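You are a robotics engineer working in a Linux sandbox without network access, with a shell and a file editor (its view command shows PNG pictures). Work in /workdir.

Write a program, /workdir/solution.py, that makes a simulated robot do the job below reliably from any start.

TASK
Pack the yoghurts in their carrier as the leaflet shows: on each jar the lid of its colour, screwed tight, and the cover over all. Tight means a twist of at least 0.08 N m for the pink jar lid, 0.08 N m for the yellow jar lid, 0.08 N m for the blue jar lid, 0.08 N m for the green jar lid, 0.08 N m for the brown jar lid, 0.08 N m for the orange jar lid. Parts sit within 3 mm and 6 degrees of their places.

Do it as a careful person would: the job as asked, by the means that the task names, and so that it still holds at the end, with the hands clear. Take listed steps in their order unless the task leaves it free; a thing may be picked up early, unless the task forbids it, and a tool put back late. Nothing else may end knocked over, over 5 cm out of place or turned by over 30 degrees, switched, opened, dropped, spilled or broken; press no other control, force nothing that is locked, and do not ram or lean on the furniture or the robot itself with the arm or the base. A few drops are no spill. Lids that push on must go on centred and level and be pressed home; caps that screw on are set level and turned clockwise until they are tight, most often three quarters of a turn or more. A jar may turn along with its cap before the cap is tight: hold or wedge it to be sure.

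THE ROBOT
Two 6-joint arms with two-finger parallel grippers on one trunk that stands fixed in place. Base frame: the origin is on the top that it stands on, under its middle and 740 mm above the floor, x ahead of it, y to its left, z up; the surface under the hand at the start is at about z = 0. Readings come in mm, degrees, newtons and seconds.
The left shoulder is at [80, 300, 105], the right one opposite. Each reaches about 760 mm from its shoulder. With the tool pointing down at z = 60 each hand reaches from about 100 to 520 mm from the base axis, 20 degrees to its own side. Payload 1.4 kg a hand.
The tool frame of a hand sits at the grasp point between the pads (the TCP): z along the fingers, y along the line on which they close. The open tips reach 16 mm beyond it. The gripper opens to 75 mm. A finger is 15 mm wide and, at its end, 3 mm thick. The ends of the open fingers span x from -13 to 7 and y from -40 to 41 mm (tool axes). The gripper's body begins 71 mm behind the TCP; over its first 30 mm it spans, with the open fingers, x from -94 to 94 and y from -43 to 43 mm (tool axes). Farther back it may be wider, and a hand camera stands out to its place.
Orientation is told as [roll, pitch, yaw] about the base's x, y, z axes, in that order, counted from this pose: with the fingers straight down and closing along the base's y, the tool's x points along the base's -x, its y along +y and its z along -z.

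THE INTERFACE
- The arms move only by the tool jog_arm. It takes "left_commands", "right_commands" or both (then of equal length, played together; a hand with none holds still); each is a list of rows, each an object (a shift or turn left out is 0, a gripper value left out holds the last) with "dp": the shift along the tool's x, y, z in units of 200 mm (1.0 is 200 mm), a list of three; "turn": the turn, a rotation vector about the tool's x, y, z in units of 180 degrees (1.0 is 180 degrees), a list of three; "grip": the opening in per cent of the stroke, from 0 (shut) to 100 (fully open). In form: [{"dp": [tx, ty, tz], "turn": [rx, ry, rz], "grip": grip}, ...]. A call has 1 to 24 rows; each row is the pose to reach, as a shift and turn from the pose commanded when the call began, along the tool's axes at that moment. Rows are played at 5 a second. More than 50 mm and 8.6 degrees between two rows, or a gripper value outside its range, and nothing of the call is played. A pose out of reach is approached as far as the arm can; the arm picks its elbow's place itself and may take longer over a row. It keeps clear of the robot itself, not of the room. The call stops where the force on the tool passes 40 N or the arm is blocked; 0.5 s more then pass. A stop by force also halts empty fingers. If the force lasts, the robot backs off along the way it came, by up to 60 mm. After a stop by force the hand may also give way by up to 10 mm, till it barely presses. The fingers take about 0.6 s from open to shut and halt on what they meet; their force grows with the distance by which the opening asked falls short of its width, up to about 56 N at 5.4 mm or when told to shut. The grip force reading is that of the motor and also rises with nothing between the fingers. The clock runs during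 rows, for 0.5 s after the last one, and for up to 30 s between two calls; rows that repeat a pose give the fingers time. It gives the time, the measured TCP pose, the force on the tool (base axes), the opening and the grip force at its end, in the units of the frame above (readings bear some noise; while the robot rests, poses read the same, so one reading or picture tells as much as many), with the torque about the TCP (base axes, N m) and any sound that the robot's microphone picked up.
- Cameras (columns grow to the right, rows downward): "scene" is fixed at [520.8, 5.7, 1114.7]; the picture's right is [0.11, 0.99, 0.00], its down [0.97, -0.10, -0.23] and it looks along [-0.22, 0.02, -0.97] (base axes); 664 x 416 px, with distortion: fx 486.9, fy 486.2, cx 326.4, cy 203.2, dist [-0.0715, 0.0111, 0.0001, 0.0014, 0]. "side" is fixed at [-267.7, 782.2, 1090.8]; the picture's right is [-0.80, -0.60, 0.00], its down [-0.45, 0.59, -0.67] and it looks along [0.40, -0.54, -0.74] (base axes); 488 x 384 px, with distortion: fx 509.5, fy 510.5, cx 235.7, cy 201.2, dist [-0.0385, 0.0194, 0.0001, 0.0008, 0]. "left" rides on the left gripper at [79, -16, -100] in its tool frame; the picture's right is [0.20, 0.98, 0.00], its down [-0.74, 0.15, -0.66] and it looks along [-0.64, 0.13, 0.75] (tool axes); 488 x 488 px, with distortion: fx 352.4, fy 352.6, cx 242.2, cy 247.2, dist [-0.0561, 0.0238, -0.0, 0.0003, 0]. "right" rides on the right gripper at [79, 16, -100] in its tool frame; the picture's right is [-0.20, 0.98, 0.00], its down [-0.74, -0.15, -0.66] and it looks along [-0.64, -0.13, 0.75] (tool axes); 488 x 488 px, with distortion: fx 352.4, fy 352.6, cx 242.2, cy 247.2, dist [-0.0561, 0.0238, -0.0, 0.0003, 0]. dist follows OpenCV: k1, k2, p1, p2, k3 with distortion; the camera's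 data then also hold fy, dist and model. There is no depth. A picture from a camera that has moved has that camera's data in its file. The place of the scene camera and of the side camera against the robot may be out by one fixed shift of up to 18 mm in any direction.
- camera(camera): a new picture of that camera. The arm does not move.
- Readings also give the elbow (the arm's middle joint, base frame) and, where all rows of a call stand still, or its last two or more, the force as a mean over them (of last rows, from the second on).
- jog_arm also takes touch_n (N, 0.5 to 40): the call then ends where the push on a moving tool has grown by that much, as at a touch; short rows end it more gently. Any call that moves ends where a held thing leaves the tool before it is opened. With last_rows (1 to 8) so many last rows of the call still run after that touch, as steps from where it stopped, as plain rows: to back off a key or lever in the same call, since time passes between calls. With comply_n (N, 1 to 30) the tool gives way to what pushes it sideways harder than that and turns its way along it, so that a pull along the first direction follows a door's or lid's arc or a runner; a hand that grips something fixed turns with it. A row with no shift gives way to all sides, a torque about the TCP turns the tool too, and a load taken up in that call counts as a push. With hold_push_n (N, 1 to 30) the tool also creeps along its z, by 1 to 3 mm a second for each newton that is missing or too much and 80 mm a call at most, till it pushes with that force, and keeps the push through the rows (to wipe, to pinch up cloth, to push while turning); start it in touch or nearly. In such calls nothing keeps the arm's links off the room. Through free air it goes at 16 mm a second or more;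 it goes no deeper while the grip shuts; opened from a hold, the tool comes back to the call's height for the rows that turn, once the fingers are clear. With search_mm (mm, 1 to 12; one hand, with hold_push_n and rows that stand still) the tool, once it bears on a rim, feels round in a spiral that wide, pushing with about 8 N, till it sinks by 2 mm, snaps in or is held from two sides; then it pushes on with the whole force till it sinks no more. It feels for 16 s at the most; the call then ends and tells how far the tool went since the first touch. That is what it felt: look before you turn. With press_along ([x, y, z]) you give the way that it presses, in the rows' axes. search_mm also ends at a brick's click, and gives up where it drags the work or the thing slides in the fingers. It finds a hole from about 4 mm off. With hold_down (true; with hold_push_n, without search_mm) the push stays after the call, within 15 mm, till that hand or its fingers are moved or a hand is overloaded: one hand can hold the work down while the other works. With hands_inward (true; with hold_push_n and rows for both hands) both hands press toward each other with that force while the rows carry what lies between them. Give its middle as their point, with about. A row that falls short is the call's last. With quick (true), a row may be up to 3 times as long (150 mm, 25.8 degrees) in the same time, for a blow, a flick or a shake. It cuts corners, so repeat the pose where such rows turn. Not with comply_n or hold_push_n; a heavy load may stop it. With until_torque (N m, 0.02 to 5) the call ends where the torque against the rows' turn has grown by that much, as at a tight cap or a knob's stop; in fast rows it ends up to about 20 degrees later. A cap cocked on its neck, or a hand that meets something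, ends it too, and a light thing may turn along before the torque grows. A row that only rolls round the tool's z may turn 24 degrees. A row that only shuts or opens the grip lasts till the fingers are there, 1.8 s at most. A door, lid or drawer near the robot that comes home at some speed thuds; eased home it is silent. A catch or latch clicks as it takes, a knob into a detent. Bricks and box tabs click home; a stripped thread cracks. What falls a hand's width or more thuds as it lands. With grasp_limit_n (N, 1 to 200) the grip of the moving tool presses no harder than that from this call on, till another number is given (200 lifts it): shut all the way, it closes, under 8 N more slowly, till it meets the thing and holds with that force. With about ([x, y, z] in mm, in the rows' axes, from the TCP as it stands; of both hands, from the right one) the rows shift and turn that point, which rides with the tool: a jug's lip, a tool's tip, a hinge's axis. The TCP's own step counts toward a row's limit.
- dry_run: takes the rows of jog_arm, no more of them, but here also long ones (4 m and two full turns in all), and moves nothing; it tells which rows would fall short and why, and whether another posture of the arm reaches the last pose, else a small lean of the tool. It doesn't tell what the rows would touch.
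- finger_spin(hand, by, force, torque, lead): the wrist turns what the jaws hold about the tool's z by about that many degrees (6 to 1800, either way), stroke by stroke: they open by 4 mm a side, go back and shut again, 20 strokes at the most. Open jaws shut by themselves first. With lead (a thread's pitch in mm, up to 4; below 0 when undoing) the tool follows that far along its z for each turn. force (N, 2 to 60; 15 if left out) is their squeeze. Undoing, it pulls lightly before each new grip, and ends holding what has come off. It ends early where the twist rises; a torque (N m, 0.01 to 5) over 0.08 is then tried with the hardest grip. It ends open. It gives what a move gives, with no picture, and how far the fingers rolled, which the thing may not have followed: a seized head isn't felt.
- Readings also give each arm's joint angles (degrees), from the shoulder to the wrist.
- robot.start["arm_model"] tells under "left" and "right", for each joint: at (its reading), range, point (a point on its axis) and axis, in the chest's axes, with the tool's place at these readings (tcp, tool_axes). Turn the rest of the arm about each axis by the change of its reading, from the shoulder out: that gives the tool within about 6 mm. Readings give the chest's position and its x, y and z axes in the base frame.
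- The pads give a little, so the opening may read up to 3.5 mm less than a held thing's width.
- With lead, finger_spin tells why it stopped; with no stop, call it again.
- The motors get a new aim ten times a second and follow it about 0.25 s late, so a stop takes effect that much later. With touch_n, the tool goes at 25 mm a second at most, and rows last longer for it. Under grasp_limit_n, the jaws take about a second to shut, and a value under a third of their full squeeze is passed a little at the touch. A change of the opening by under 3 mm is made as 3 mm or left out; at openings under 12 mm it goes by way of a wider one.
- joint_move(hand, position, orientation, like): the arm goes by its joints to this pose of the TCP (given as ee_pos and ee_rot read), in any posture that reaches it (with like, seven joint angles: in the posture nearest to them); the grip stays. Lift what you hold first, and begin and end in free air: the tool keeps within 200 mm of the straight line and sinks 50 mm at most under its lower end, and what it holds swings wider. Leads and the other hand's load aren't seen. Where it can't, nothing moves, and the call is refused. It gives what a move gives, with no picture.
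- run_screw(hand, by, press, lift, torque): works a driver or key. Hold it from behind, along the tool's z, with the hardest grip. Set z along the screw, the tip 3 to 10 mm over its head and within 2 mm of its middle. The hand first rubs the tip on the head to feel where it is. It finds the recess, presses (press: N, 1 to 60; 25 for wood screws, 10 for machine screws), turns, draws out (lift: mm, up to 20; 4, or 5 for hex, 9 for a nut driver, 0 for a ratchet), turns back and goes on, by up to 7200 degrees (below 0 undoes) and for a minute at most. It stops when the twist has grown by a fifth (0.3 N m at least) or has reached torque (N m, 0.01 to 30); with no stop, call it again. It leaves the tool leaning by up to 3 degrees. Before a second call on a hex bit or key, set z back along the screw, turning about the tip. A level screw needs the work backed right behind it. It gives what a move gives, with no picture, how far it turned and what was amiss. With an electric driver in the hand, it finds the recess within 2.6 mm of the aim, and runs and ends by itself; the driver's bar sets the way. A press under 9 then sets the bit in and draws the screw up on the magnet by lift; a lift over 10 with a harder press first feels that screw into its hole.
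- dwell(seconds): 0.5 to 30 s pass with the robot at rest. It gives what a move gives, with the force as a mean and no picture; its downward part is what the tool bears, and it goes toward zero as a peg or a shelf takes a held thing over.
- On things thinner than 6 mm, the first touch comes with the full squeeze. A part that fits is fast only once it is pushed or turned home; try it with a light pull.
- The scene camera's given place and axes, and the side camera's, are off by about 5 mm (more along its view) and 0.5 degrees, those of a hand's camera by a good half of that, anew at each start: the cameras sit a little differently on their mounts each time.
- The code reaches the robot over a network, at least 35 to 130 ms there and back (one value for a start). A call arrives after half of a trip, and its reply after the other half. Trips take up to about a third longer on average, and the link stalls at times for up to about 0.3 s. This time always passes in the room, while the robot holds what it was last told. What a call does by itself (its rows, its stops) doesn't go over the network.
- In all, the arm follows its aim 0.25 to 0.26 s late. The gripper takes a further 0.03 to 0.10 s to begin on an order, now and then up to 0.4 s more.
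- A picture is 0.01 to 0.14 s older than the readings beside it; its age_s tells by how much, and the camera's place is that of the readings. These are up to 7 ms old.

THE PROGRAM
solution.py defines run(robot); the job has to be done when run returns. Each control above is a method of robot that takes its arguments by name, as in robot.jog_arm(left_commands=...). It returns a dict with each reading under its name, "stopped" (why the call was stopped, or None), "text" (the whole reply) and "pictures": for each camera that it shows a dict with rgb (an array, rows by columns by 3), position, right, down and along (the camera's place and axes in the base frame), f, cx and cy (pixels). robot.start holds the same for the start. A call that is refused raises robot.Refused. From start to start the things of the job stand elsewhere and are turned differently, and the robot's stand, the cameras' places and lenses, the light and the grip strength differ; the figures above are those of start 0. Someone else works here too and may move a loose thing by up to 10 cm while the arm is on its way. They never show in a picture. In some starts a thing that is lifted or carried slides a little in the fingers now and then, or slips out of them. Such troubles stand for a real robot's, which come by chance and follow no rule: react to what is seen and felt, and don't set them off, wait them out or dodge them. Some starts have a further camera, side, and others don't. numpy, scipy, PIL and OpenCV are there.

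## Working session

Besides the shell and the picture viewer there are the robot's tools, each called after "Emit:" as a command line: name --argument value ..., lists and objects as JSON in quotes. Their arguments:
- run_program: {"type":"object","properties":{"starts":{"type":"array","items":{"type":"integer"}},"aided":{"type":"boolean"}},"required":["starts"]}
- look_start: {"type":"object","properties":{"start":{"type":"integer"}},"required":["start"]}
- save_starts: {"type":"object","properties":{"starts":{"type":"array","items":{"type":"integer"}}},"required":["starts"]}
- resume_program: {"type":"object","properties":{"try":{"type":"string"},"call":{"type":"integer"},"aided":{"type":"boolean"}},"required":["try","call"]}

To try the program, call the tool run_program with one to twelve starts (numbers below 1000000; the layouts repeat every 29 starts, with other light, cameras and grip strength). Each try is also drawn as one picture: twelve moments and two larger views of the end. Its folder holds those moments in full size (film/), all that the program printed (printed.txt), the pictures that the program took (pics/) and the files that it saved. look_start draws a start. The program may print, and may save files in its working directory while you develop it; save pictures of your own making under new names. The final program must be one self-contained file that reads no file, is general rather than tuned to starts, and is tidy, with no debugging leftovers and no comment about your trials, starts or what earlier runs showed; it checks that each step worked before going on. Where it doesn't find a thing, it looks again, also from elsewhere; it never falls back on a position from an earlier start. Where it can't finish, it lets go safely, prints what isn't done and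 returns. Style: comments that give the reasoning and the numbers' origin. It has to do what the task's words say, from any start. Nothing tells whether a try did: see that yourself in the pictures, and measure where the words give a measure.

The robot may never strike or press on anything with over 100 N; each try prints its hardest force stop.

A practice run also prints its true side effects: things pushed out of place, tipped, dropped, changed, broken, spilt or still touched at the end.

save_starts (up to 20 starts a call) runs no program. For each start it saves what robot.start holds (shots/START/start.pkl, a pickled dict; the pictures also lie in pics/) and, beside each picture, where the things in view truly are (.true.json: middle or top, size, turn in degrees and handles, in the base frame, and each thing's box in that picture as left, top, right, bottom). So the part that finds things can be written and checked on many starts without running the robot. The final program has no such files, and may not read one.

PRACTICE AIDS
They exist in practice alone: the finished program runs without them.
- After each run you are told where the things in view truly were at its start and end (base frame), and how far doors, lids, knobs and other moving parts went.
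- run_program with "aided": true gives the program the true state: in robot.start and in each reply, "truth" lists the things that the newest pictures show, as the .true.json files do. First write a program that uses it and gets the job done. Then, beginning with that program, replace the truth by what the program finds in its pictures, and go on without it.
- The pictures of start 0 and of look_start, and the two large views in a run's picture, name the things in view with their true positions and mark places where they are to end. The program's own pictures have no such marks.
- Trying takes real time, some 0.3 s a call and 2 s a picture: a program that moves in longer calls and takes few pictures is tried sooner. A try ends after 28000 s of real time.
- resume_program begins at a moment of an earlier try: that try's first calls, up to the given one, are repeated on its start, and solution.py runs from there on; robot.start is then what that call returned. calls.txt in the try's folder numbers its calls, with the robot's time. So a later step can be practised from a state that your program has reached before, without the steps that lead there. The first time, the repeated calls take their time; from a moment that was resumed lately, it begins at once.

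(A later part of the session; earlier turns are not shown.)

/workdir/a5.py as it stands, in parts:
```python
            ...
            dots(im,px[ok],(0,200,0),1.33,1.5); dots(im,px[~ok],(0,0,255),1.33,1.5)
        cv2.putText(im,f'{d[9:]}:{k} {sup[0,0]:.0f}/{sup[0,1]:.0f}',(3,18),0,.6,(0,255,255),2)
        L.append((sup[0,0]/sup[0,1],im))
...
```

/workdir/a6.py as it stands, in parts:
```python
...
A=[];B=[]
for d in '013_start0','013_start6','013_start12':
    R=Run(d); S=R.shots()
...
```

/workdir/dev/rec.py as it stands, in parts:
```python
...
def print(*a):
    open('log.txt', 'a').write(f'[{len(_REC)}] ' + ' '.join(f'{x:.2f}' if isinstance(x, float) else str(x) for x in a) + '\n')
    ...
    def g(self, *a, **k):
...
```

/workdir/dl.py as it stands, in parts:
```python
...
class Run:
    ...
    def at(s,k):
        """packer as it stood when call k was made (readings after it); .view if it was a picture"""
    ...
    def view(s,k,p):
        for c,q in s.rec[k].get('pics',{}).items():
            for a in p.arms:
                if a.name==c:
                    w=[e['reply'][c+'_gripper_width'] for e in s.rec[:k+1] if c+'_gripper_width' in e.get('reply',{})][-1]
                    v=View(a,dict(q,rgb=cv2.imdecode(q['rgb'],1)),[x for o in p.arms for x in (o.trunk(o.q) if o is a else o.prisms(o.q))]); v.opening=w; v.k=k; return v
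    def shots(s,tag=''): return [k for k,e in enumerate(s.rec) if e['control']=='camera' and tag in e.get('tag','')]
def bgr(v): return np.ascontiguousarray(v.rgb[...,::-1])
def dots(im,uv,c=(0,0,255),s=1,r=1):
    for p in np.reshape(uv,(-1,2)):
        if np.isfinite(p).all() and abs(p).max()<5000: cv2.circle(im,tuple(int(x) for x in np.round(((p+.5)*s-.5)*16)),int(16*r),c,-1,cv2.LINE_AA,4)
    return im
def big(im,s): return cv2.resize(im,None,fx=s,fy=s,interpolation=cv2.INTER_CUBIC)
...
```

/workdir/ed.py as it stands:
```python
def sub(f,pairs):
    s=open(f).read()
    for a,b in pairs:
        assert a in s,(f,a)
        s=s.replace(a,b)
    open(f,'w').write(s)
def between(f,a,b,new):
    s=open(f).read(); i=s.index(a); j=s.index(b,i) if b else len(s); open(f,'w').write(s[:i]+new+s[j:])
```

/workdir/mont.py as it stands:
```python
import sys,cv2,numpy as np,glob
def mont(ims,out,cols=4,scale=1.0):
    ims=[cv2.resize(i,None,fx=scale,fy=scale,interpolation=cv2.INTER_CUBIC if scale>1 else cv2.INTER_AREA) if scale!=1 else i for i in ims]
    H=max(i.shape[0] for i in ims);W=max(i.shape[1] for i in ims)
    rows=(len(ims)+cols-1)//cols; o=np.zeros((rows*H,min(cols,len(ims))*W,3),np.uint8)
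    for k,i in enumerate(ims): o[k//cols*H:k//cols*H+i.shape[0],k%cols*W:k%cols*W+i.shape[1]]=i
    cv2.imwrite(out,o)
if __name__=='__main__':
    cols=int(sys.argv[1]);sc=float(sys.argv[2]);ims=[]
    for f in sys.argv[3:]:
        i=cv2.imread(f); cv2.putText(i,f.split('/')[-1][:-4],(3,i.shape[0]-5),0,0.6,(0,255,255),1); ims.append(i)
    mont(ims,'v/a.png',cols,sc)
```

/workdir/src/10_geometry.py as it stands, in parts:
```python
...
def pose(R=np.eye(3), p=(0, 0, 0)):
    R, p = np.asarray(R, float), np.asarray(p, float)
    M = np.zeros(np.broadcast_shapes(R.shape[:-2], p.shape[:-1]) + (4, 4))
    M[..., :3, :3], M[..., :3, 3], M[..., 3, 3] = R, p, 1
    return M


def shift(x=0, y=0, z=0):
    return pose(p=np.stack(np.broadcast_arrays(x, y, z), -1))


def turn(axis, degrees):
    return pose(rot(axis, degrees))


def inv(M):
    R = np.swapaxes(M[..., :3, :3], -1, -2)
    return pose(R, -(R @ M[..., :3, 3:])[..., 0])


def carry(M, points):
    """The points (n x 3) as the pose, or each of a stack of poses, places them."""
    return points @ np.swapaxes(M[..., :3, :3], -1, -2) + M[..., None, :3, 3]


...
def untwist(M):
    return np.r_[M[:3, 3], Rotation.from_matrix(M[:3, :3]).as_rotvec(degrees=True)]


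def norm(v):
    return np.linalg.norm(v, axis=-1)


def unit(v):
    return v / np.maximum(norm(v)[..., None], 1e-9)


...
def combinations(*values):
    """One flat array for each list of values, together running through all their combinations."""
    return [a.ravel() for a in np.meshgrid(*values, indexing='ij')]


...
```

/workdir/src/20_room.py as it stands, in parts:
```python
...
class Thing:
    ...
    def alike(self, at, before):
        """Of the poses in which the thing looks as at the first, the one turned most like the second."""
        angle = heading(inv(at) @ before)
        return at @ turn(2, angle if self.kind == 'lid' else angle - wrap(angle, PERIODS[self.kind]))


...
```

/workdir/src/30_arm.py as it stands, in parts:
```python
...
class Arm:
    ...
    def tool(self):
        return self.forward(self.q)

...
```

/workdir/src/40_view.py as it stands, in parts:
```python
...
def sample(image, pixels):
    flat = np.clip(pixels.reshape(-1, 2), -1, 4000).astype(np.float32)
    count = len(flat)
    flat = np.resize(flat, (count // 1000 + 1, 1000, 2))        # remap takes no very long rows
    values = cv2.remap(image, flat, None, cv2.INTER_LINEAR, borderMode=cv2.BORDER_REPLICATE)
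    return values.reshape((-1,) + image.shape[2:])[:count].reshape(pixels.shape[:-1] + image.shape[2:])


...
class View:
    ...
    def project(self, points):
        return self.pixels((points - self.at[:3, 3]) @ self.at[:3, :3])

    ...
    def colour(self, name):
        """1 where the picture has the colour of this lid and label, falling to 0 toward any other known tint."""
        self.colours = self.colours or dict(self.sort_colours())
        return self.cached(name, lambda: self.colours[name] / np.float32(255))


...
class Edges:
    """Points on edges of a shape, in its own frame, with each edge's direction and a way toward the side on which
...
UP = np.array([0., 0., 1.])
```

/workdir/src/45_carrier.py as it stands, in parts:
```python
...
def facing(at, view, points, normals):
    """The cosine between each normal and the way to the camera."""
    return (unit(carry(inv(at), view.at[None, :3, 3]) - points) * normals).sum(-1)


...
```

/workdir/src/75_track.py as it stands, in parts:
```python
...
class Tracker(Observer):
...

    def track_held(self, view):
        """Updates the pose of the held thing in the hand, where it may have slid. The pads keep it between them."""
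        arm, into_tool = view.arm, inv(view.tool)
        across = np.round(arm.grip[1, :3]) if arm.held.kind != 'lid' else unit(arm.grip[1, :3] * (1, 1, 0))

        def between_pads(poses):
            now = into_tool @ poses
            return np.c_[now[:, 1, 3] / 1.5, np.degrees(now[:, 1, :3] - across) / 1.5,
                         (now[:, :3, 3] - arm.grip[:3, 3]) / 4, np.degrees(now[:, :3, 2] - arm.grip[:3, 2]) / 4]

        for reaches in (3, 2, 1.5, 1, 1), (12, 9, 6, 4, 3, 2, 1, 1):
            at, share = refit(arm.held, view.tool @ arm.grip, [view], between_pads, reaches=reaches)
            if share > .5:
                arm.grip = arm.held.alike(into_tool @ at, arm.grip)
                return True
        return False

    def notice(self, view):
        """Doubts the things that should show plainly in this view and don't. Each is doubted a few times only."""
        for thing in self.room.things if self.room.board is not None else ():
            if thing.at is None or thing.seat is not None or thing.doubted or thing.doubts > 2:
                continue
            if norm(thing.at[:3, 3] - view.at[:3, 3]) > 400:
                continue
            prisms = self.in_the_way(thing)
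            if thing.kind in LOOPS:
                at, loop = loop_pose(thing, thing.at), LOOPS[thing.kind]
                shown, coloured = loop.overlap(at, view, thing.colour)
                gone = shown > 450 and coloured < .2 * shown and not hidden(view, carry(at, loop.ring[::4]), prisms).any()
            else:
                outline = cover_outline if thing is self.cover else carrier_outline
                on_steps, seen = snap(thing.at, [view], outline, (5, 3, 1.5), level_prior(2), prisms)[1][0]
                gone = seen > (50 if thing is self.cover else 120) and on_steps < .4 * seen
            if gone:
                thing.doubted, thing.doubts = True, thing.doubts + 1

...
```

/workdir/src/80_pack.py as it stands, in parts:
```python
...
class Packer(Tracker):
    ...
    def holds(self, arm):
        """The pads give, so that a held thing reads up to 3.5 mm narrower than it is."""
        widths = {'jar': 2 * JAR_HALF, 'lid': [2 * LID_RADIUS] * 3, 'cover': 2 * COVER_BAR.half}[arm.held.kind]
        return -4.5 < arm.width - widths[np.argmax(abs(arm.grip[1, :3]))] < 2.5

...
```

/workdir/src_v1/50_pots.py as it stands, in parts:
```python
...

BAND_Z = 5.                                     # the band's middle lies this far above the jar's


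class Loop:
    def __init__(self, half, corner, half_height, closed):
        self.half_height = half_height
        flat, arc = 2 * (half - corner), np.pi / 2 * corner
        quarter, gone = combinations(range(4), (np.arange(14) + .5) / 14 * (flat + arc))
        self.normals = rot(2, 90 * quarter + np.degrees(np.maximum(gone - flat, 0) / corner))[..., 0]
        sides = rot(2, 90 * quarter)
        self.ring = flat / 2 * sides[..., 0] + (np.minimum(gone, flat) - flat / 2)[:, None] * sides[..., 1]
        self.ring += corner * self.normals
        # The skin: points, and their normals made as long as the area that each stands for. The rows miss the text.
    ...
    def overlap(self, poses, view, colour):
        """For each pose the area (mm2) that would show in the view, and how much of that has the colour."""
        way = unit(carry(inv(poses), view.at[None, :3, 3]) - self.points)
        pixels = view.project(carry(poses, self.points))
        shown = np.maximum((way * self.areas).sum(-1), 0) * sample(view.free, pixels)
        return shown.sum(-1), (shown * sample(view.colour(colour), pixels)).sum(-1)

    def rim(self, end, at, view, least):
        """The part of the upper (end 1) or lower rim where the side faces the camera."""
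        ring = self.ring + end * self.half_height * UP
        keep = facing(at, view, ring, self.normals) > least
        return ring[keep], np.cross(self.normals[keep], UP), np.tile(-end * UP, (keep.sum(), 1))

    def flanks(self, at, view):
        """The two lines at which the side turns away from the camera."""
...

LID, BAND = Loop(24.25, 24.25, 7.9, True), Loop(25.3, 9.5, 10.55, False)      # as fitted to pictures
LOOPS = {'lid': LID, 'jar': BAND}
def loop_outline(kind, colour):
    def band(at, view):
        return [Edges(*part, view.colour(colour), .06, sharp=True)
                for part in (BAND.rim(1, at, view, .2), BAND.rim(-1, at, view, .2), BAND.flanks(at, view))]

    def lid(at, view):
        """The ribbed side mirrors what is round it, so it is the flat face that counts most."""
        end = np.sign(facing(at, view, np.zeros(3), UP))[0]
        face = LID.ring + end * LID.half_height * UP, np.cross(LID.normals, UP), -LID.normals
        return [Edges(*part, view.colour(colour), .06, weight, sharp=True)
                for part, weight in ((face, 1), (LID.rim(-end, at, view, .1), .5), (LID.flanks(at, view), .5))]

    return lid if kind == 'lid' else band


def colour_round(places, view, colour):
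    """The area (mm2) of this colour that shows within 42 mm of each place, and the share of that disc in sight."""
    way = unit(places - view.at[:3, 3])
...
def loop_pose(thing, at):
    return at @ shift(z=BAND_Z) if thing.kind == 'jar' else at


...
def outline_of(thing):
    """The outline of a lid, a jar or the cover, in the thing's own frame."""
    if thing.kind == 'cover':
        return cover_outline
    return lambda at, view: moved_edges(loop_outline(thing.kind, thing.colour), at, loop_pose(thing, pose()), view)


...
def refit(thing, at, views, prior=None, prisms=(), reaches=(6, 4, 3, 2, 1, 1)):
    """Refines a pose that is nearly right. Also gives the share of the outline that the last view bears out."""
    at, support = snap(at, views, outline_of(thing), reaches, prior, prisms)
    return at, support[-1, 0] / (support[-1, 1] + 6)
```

```bash
cd /workdir; sed -i 's/Loop(24.25, 24.25, 7.9, True), Loop(25.3, 9.5, 10.55, False)/Loop(23.7, 23.7, 7.7, True), Loop(25., 10., 10.4, False)/; s/^BAND_Z = 5\.  /BAND_Z = 5.2 /' src/50_pots.py; python3 a6.py 2>&1 | grep -v Warn
cat > a9.py <<'E'
from dl import *
ims=[]
for d,ks in ('013_start0',[451,576,581,636,1171,1177]),('013_start6',[187,414,423]),('013_start12',[1120]):
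    R=Run(d)
    for k in ks:
        p=R.at(k); v=p.view; arm=v.arm; t=arm.held; im=big(bgr(v),2); g0=arm.grip
        for e in outline_of(t)(v.tool@arm.grip,v): dots(im,v.project(carry(v.tool@arm.grip,e.points)),(255,0,0),2,1.5)
        ok=p.track_held(v)
        for e in outline_of(t)(v.tool@arm.grip,v): dots(im,v.project(carry(v.tool@arm.grip,e.points)),(0,0,255),2,1.5)
        im=im[100:620,250:730].copy(); cv2.putText(im,f'{k} {ok} {untwist(inv(g0)@arm.grip).round()}',(3,18),0,.6,(0,255,255),2); ims.append(im)
mont(ims,'m204.png',4)
E
python3 a9.py
```

```text
013_start0 jar 16 mean [ 0.77  1.08 -0.81] sd [1.27 1.25 1.26] worst  [[456.0, 3.2, 3.8, -3.6], [451.0, 2.7, 3.3, -2.0], [429.0, -2.6, 1.6, -3.1]]
013_start0 lid 21 mean [ 0.35  0.62 -0.49] sd [1.53 0.74 1.7 ] worst  [[581.0, -4.0, -0.6, -5.3], [1302.0, -2.4, 0.0, -3.1], [636.0, 1.7, 1.6, 0.1]]
013_start6 jar 37 mean [-0.93  1.35 -0.  ] sd [0.89 0.84 1.26] worst  [[414.0, -4.7, 3.4, -4.1], [475.0, -2.1, 2.4, -0.3], [433.0, -0.4, 3.1, -0.2]]
013_start6 lid 10 mean [-0.36  1.07  0.23] sd [0.92 1.27 1.13] worst  [[687.0, 1.2, 2.7, -1.6], [809.0, -1.8, -1.8, 2.3], [674.0, -0.0, 2.2, -0.6]]
013_start12 jar 16 mean [ 0.75 -0.1  -2.44] sd [0.95 0.98 3.74] worst  [[359.0, 3.3, 2.0, -10.1], [341.0, 2.4, 1.3, -9.0], [256.0, -0.8, -1.5, -1.7]]
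013_start12 lid 8 mean [-0.56 -0.5  -1.84] sd [0.26 0.32 0.6 ] worst  [[1223.0, -0.1, -1.1, -2.2], [1120.0, -0.8, -0.8, -1.1], [1196.0, -0.8, -0.2, -2.0]]
unmoved 1.0 [0.5  0.64 0.75 0.86]
moved 0.14492753623188406 0.0375 [0.15 0.26 0.35 0.55]
```

View /workdir/m204.png

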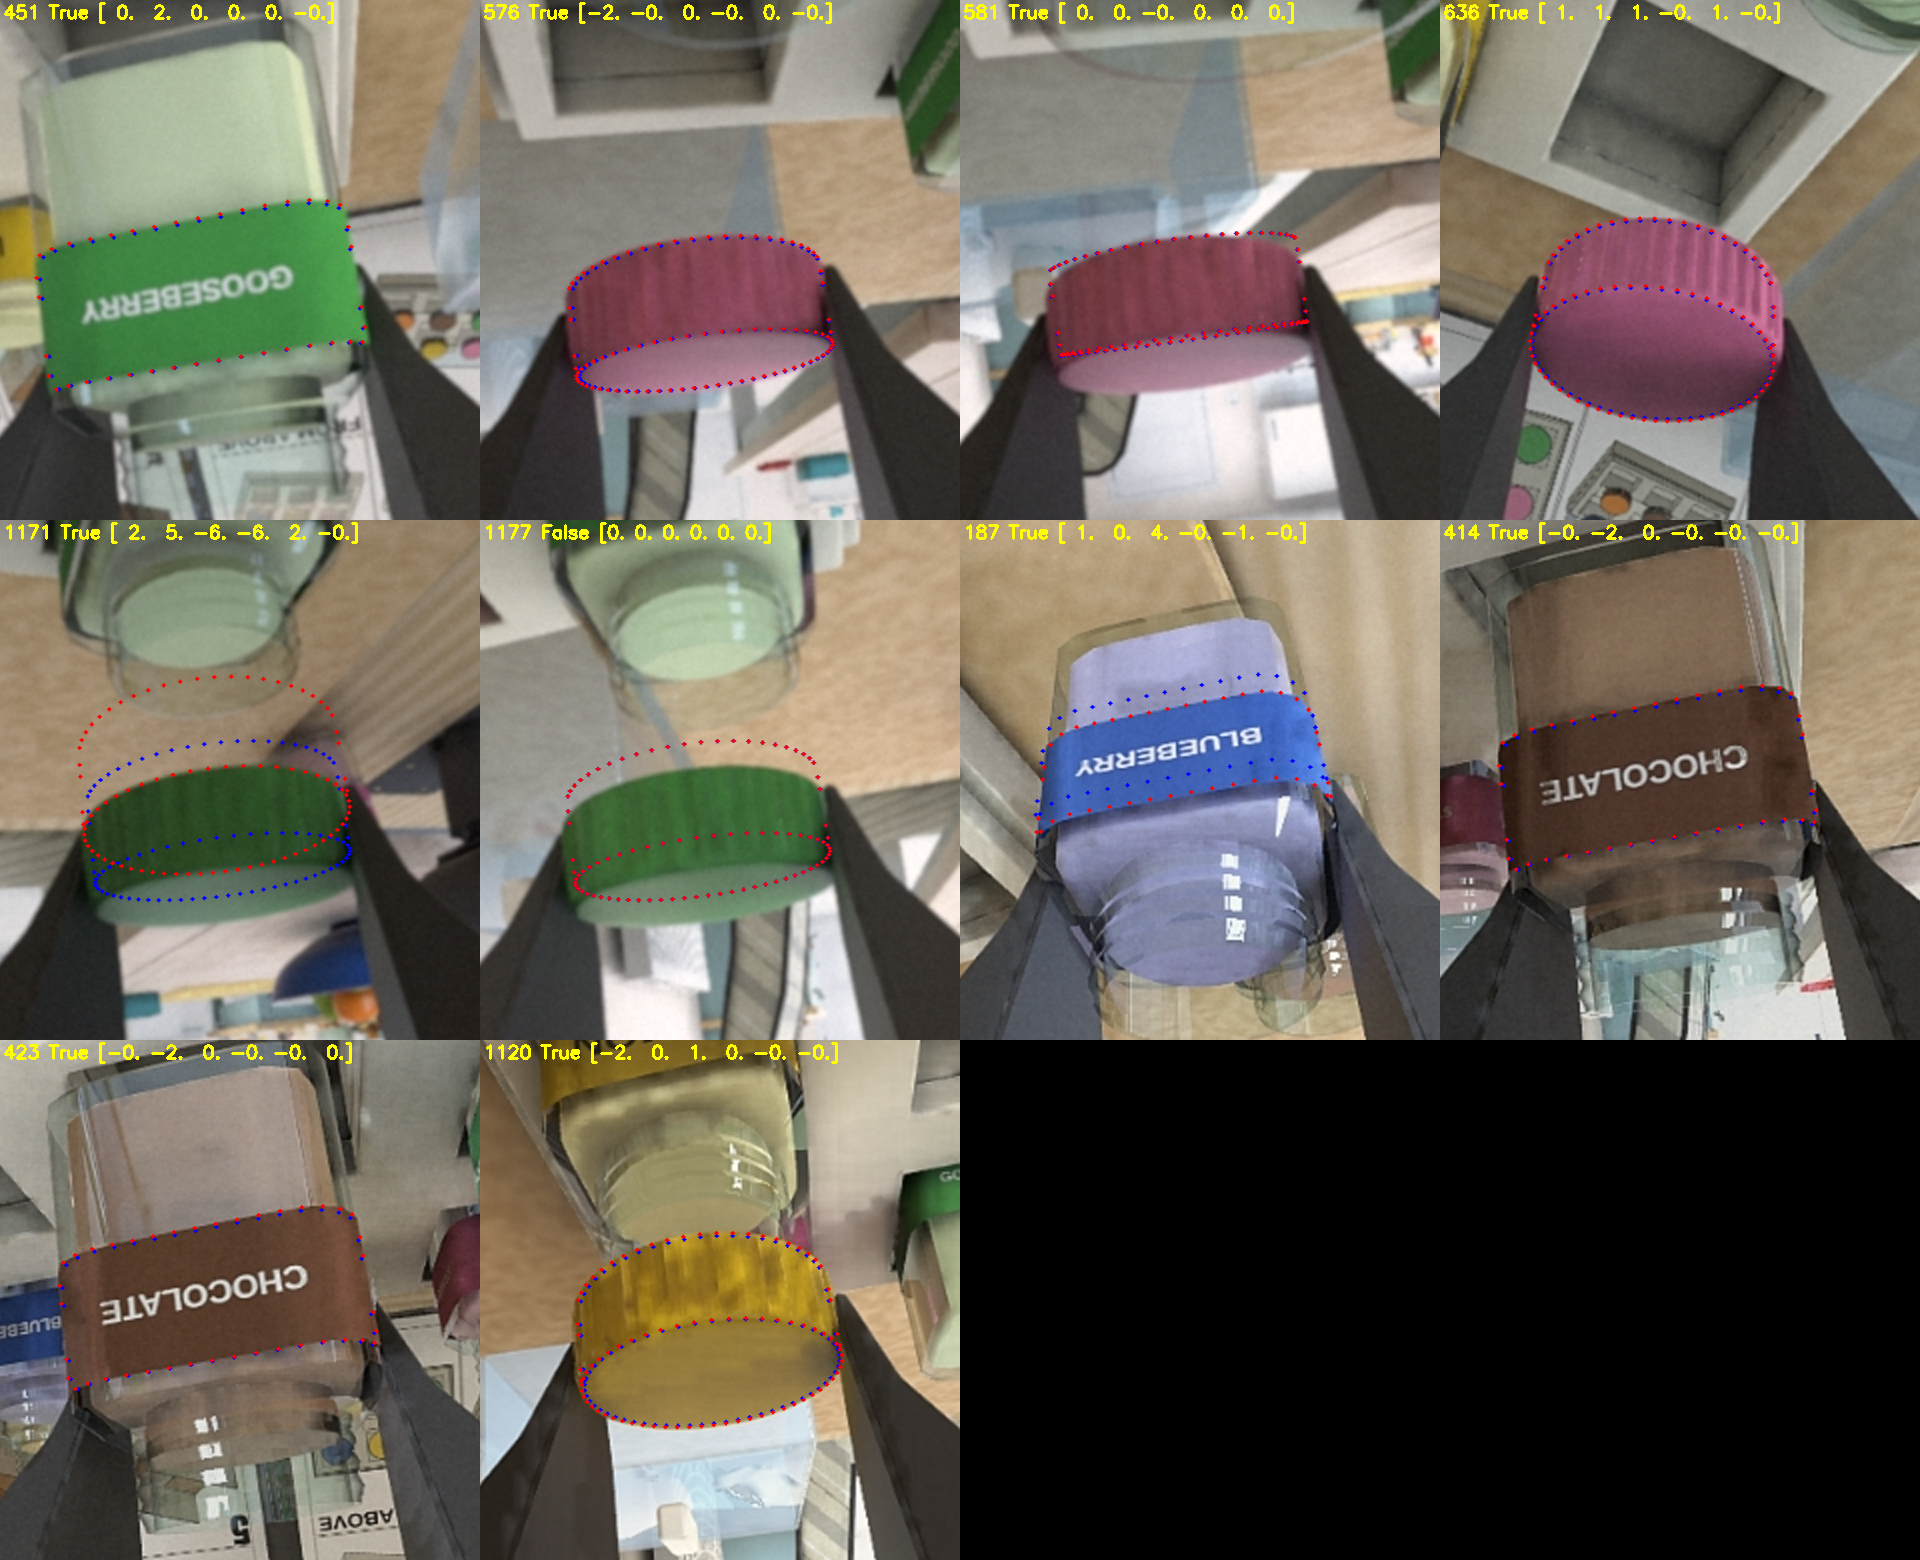

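```bash
cd /workdir; cat > heldset.py <<'E'
from dl import *
def heldset(runs,every=1):
    for d in runs:
        R=Run(d); S=[k for k in R.shots() if any(w in R.rec[k]['tag'] for w in('look_at_work','take','set_down'))]
        for k in S[::every]:
            p=R.at(k); v=p.view
            if v.arm.held and v.arm.held.kind!='cover': yield d,k,p,v
E
cat > a10.py <<'E'
from heldset import *
ims=[]
for d,k,p,v in heldset(['013_start0','013_start6','013_start12']):
    t=v.arm.held
    if t.kind=='lid' and 'take' in Run.__dict__.get('x','take'):
        pitch=np.degrees(np.arctan2(inv(v.arm.grip)[2,0],-inv(v.arm.grip)[2,2]))
        if pitch<-27: 
            c=(v.colour(t.colour)*255).astype(np.uint8); im=np.r_[bgr(v)[130:310,140:360],np.dstack([c]*3)[130:310,140:360]].copy(); cv2.putText(im,f'{d[9:]}:{k}',(3,14),0,.5,(0,255,255),1); ims.append(im)
print(len(ims)); mont(ims[::3][:24],'m205.png',8)
E
python3 a10.py
```

```text
79
```

View /workdir/m205.png

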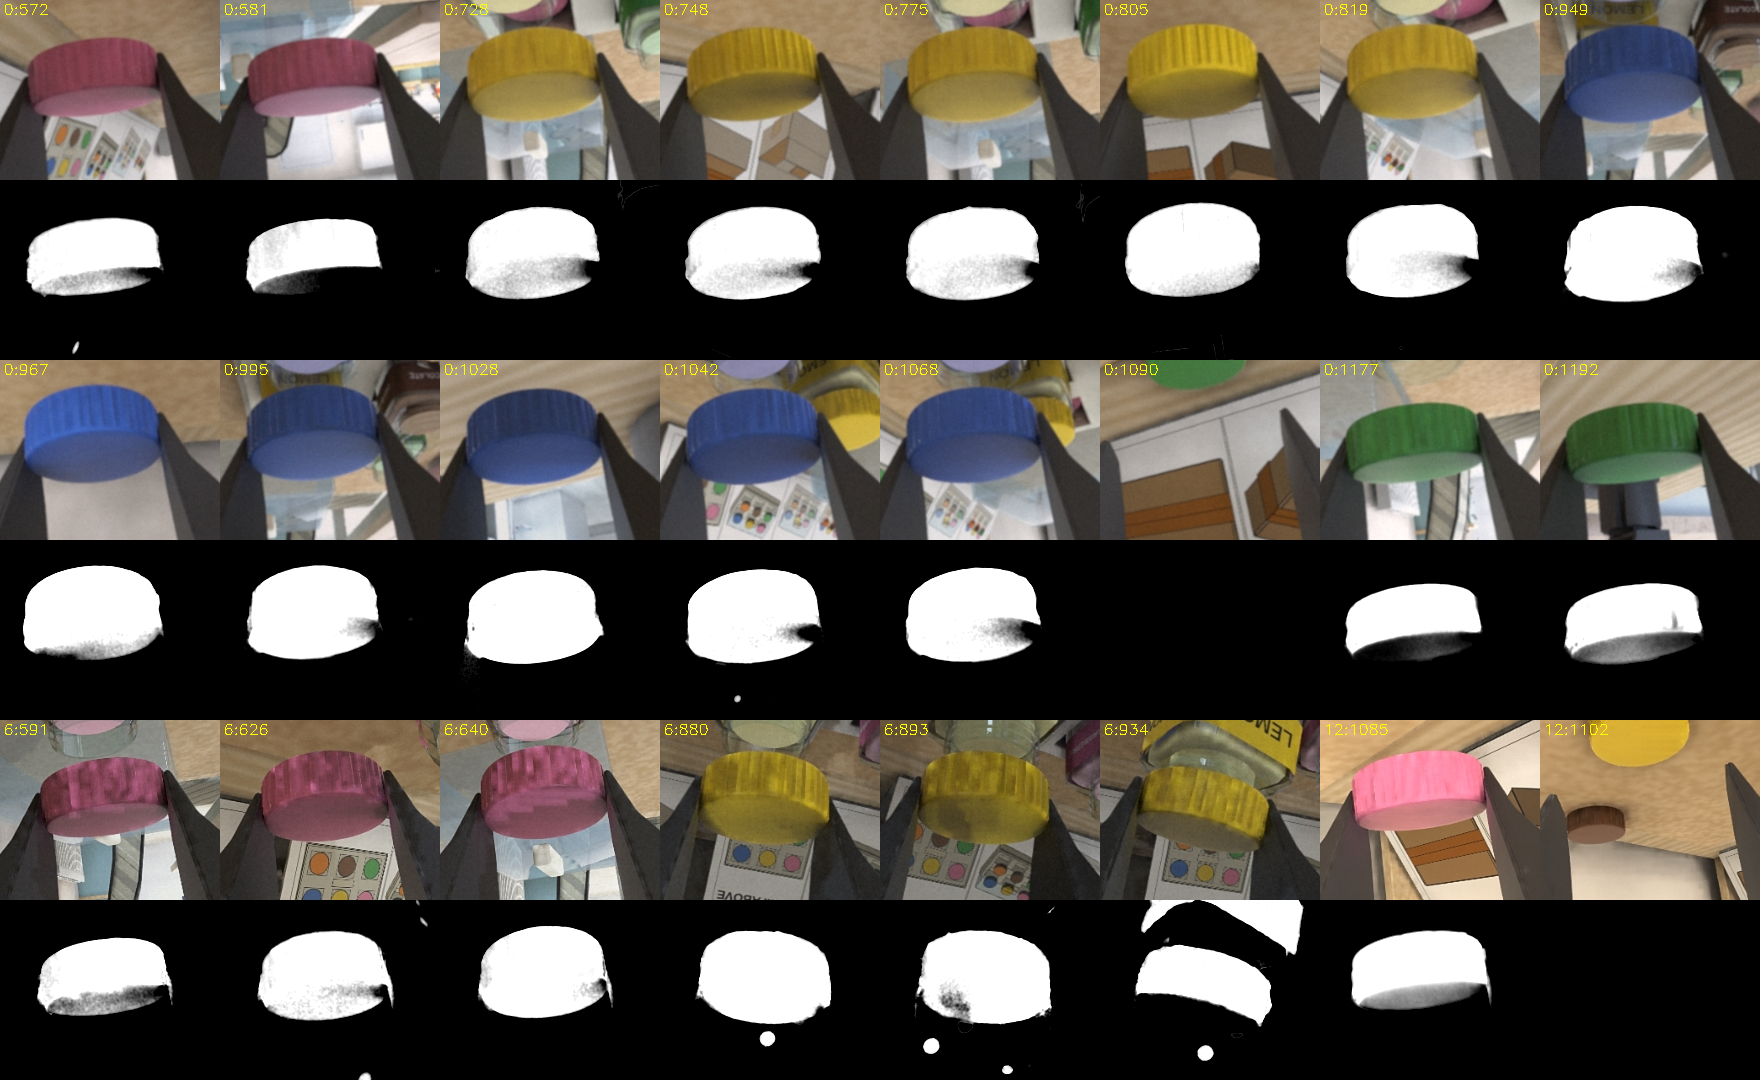

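```bash
cd /workdir; python3 - <<'E'
from ed import *
sub('src/50_pots.py',[
('''        shown = np.maximum((way * self.areas).sum(-1), 0) * sample(view.free, pixels)
''','''        shown = np.maximum((way * self.areas).sum(-1), 0) * sample(view.free, pixels)
        shown *= np.where(self.areas[:, 2] == 0, 1, matt(way[..., 2]))
'''),
('''class Loop:
''','''def matt(cosine):
    """1 where a lid's flat face shows its colour, 0 where it is seen at such a slant that it only gleams."""
    return np.clip((abs(cosine) - .25) / .15, 0, 1)


class Loop:
'''),
])
between('src/50_pots.py','    def lid(at, view):','    return lid if kind','''    def lid(at, view):
        """The ribbed side mirrors what is round it, so it is the flat face that counts most."""
        cosine = facing(at, view, np.zeros(3), UP)[0]
        end, image = np.copysign(1, cosine), view.colour(colour)
        ring = LID.ring + end * LID.half_height * UP
        far = facing(at, view, ring, LID.normals) <= .1
        far_rim = ring[far], np.cross(LID.normals[far], UP), -LID.normals[far]
        edges = [Edges(*far_rim, image if matt(cosine) > .7 else view.free, .06, sharp=True)]
        return edges + [Edges(*part, image, .06, weight, sharp=True) for part, weight in
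                        ((LID.rim(end, at, view, .1), 1), (LID.rim(-end, at, view, .1), .5), (LID.flanks(at, view), .5))]

''')
between('src/75_track.py','    def track_held','    def notice','''    def track_held(self, view):
        """Updates the pose of the held lid or jar in the hand, where it may have slid or swung between the pads."""
        arm, thing = view.arm, view.arm.held
        across = np.round(arm.grip[1, :3]) if thing.kind == 'jar' else unit(arm.grip[1, :3] * (1, 1, 0))

        def colour_at(grips):
            return LOOPS[thing.kind].overlap(loop_pose(thing, view.tool @ grips), view, thing.colour)

        def fit(grip, reaches):
            def between_pads(poses):
                now = inv(view.tool) @ poses
                return np.c_[now[:, 1, 3] / 1.5, np.degrees(now[:, 1, :3] - across) / 1.5,
                             (now[:, :3, 3] - grip[:3, 3]) / 5, np.degrees(now[:, :3, 2] - grip[:3, 2]) / 5]

            at, share = refit(thing, view.tool @ grip, [view], between_pads, reaches=reaches)
            shown, coloured = colour_at(inv(view.tool) @ at)
            return share * coloured / (shown + 30), inv(view.tool) @ at

        worth, grip = fit(arm.grip, (3, 2, 1.5, 1, 1))
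        if worth < .7:
            x, z, pitch = combinations(*[np.arange(-20, 21, 4)] * 2, np.arange(-40, 41, 10))
            grips = shift(x, 0, z) @ pose(p=arm.grip[:3, 3]) @ turn(1, pitch) @ pose(arm.grip[:3, :3])
            shown, coloured = colour_at(grips)
            nearer = norm(arm.grip[:3, 3] - view.eye[:3, 3]) / norm(grips[:, :3, 3] - view.eye[:3, 3])
            gain = nearer ** 2 * (coloured - .5 * shown) - (x * x + z * z + pitch * pitch / 4) / 15
            fits = [fit(grips[k], (4, 3, 2, 1, 1)) for k in np.argsort(-gain)[:6]]
            worth, grip = max([(worth + .03, grip)] + fits, key=lambda fit: fit[0])
        if worth > .4:
            arm.grip = thing.alike(grip, arm.grip)
        self.worth = worth
        return worth > .4

''')
E
cat > a11.py <<'E'
from heldset import *
rng=np.random.default_rng(1); L=[]; ims=[]
for d,k,p,v in heldset(sys.argv[2:],int(sys.argv[1])):
    arm=v.arm; t=arm.held
    if not p.holds(arm): continue
    t0=time.time(); p.track_held(v); w0=p.worth; p.track_held(v); g=arm.grip; w=p.worth; t0=time.time()-t0
    s=rng.normal(0,[4,4,8]); arm.grip=shift(s[0],0,s[1])@pose(p=g[:3,3])@turn(1,s[2])@pose(g[:3,:3]); p.track_held(v); w1=p.worth; p.track_held(v)
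    e=untwist(inv(g)@t.alike(arm.grip,g)); L.append((t.kind=='lid',w,norm(e[:3]),norm(e[3:]),t0,w1))
    if norm(e[:3])>2 or norm(e[3:])>2.5 or w<.5:
        im=big(bgr(v),2)
        for G,c in (g,(255,0,0)),(arm.grip,(0,0,255)):
            for ed in outline_of(t)(v.tool@G,v): dots(im,v.project(carry(v.tool@G,ed.points)),c,2,1.5)
        im=im[150:620,270:730].copy(); cv2.putText(im,f'{d[9:]}:{k} {w:.2f} {p.worth:.2f} {e.round()}',(3,18),0,.5,(0,255,255),1); ims.append(im)
L=np.array(L)
for lid in 0,1:
    x=L[L[:,0]==lid]; print(lid,len(x),'worth',np.percentile(x[:,1],[0,2,10,50,90]),'mm',np.percentile(x[:,2],[50,90,98,100]),'deg',np.percentile(x[:,3],[50,90,98,100]),'t',x[:,4].mean())
print(len(ims)); mont(ims[:12],'m206.png',4)
E
python3 a11.py 2 013_start0 013_start6 013_start12
```

```text
0 80 worth [0.69 0.71 0.73 0.8  0.8 ] mm [0.15 1.2  2.53 2.8 ] deg [0.12 1.46 7.06 8.59] t 0.15324896275997163
1 85 worth [0.26 0.33 0.51 0.76 0.83] mm [0.1  0.88 4.3  5.34] deg [ 0.04  1.64 11.33 17.1 ] t 0.34339702550102685
17
```

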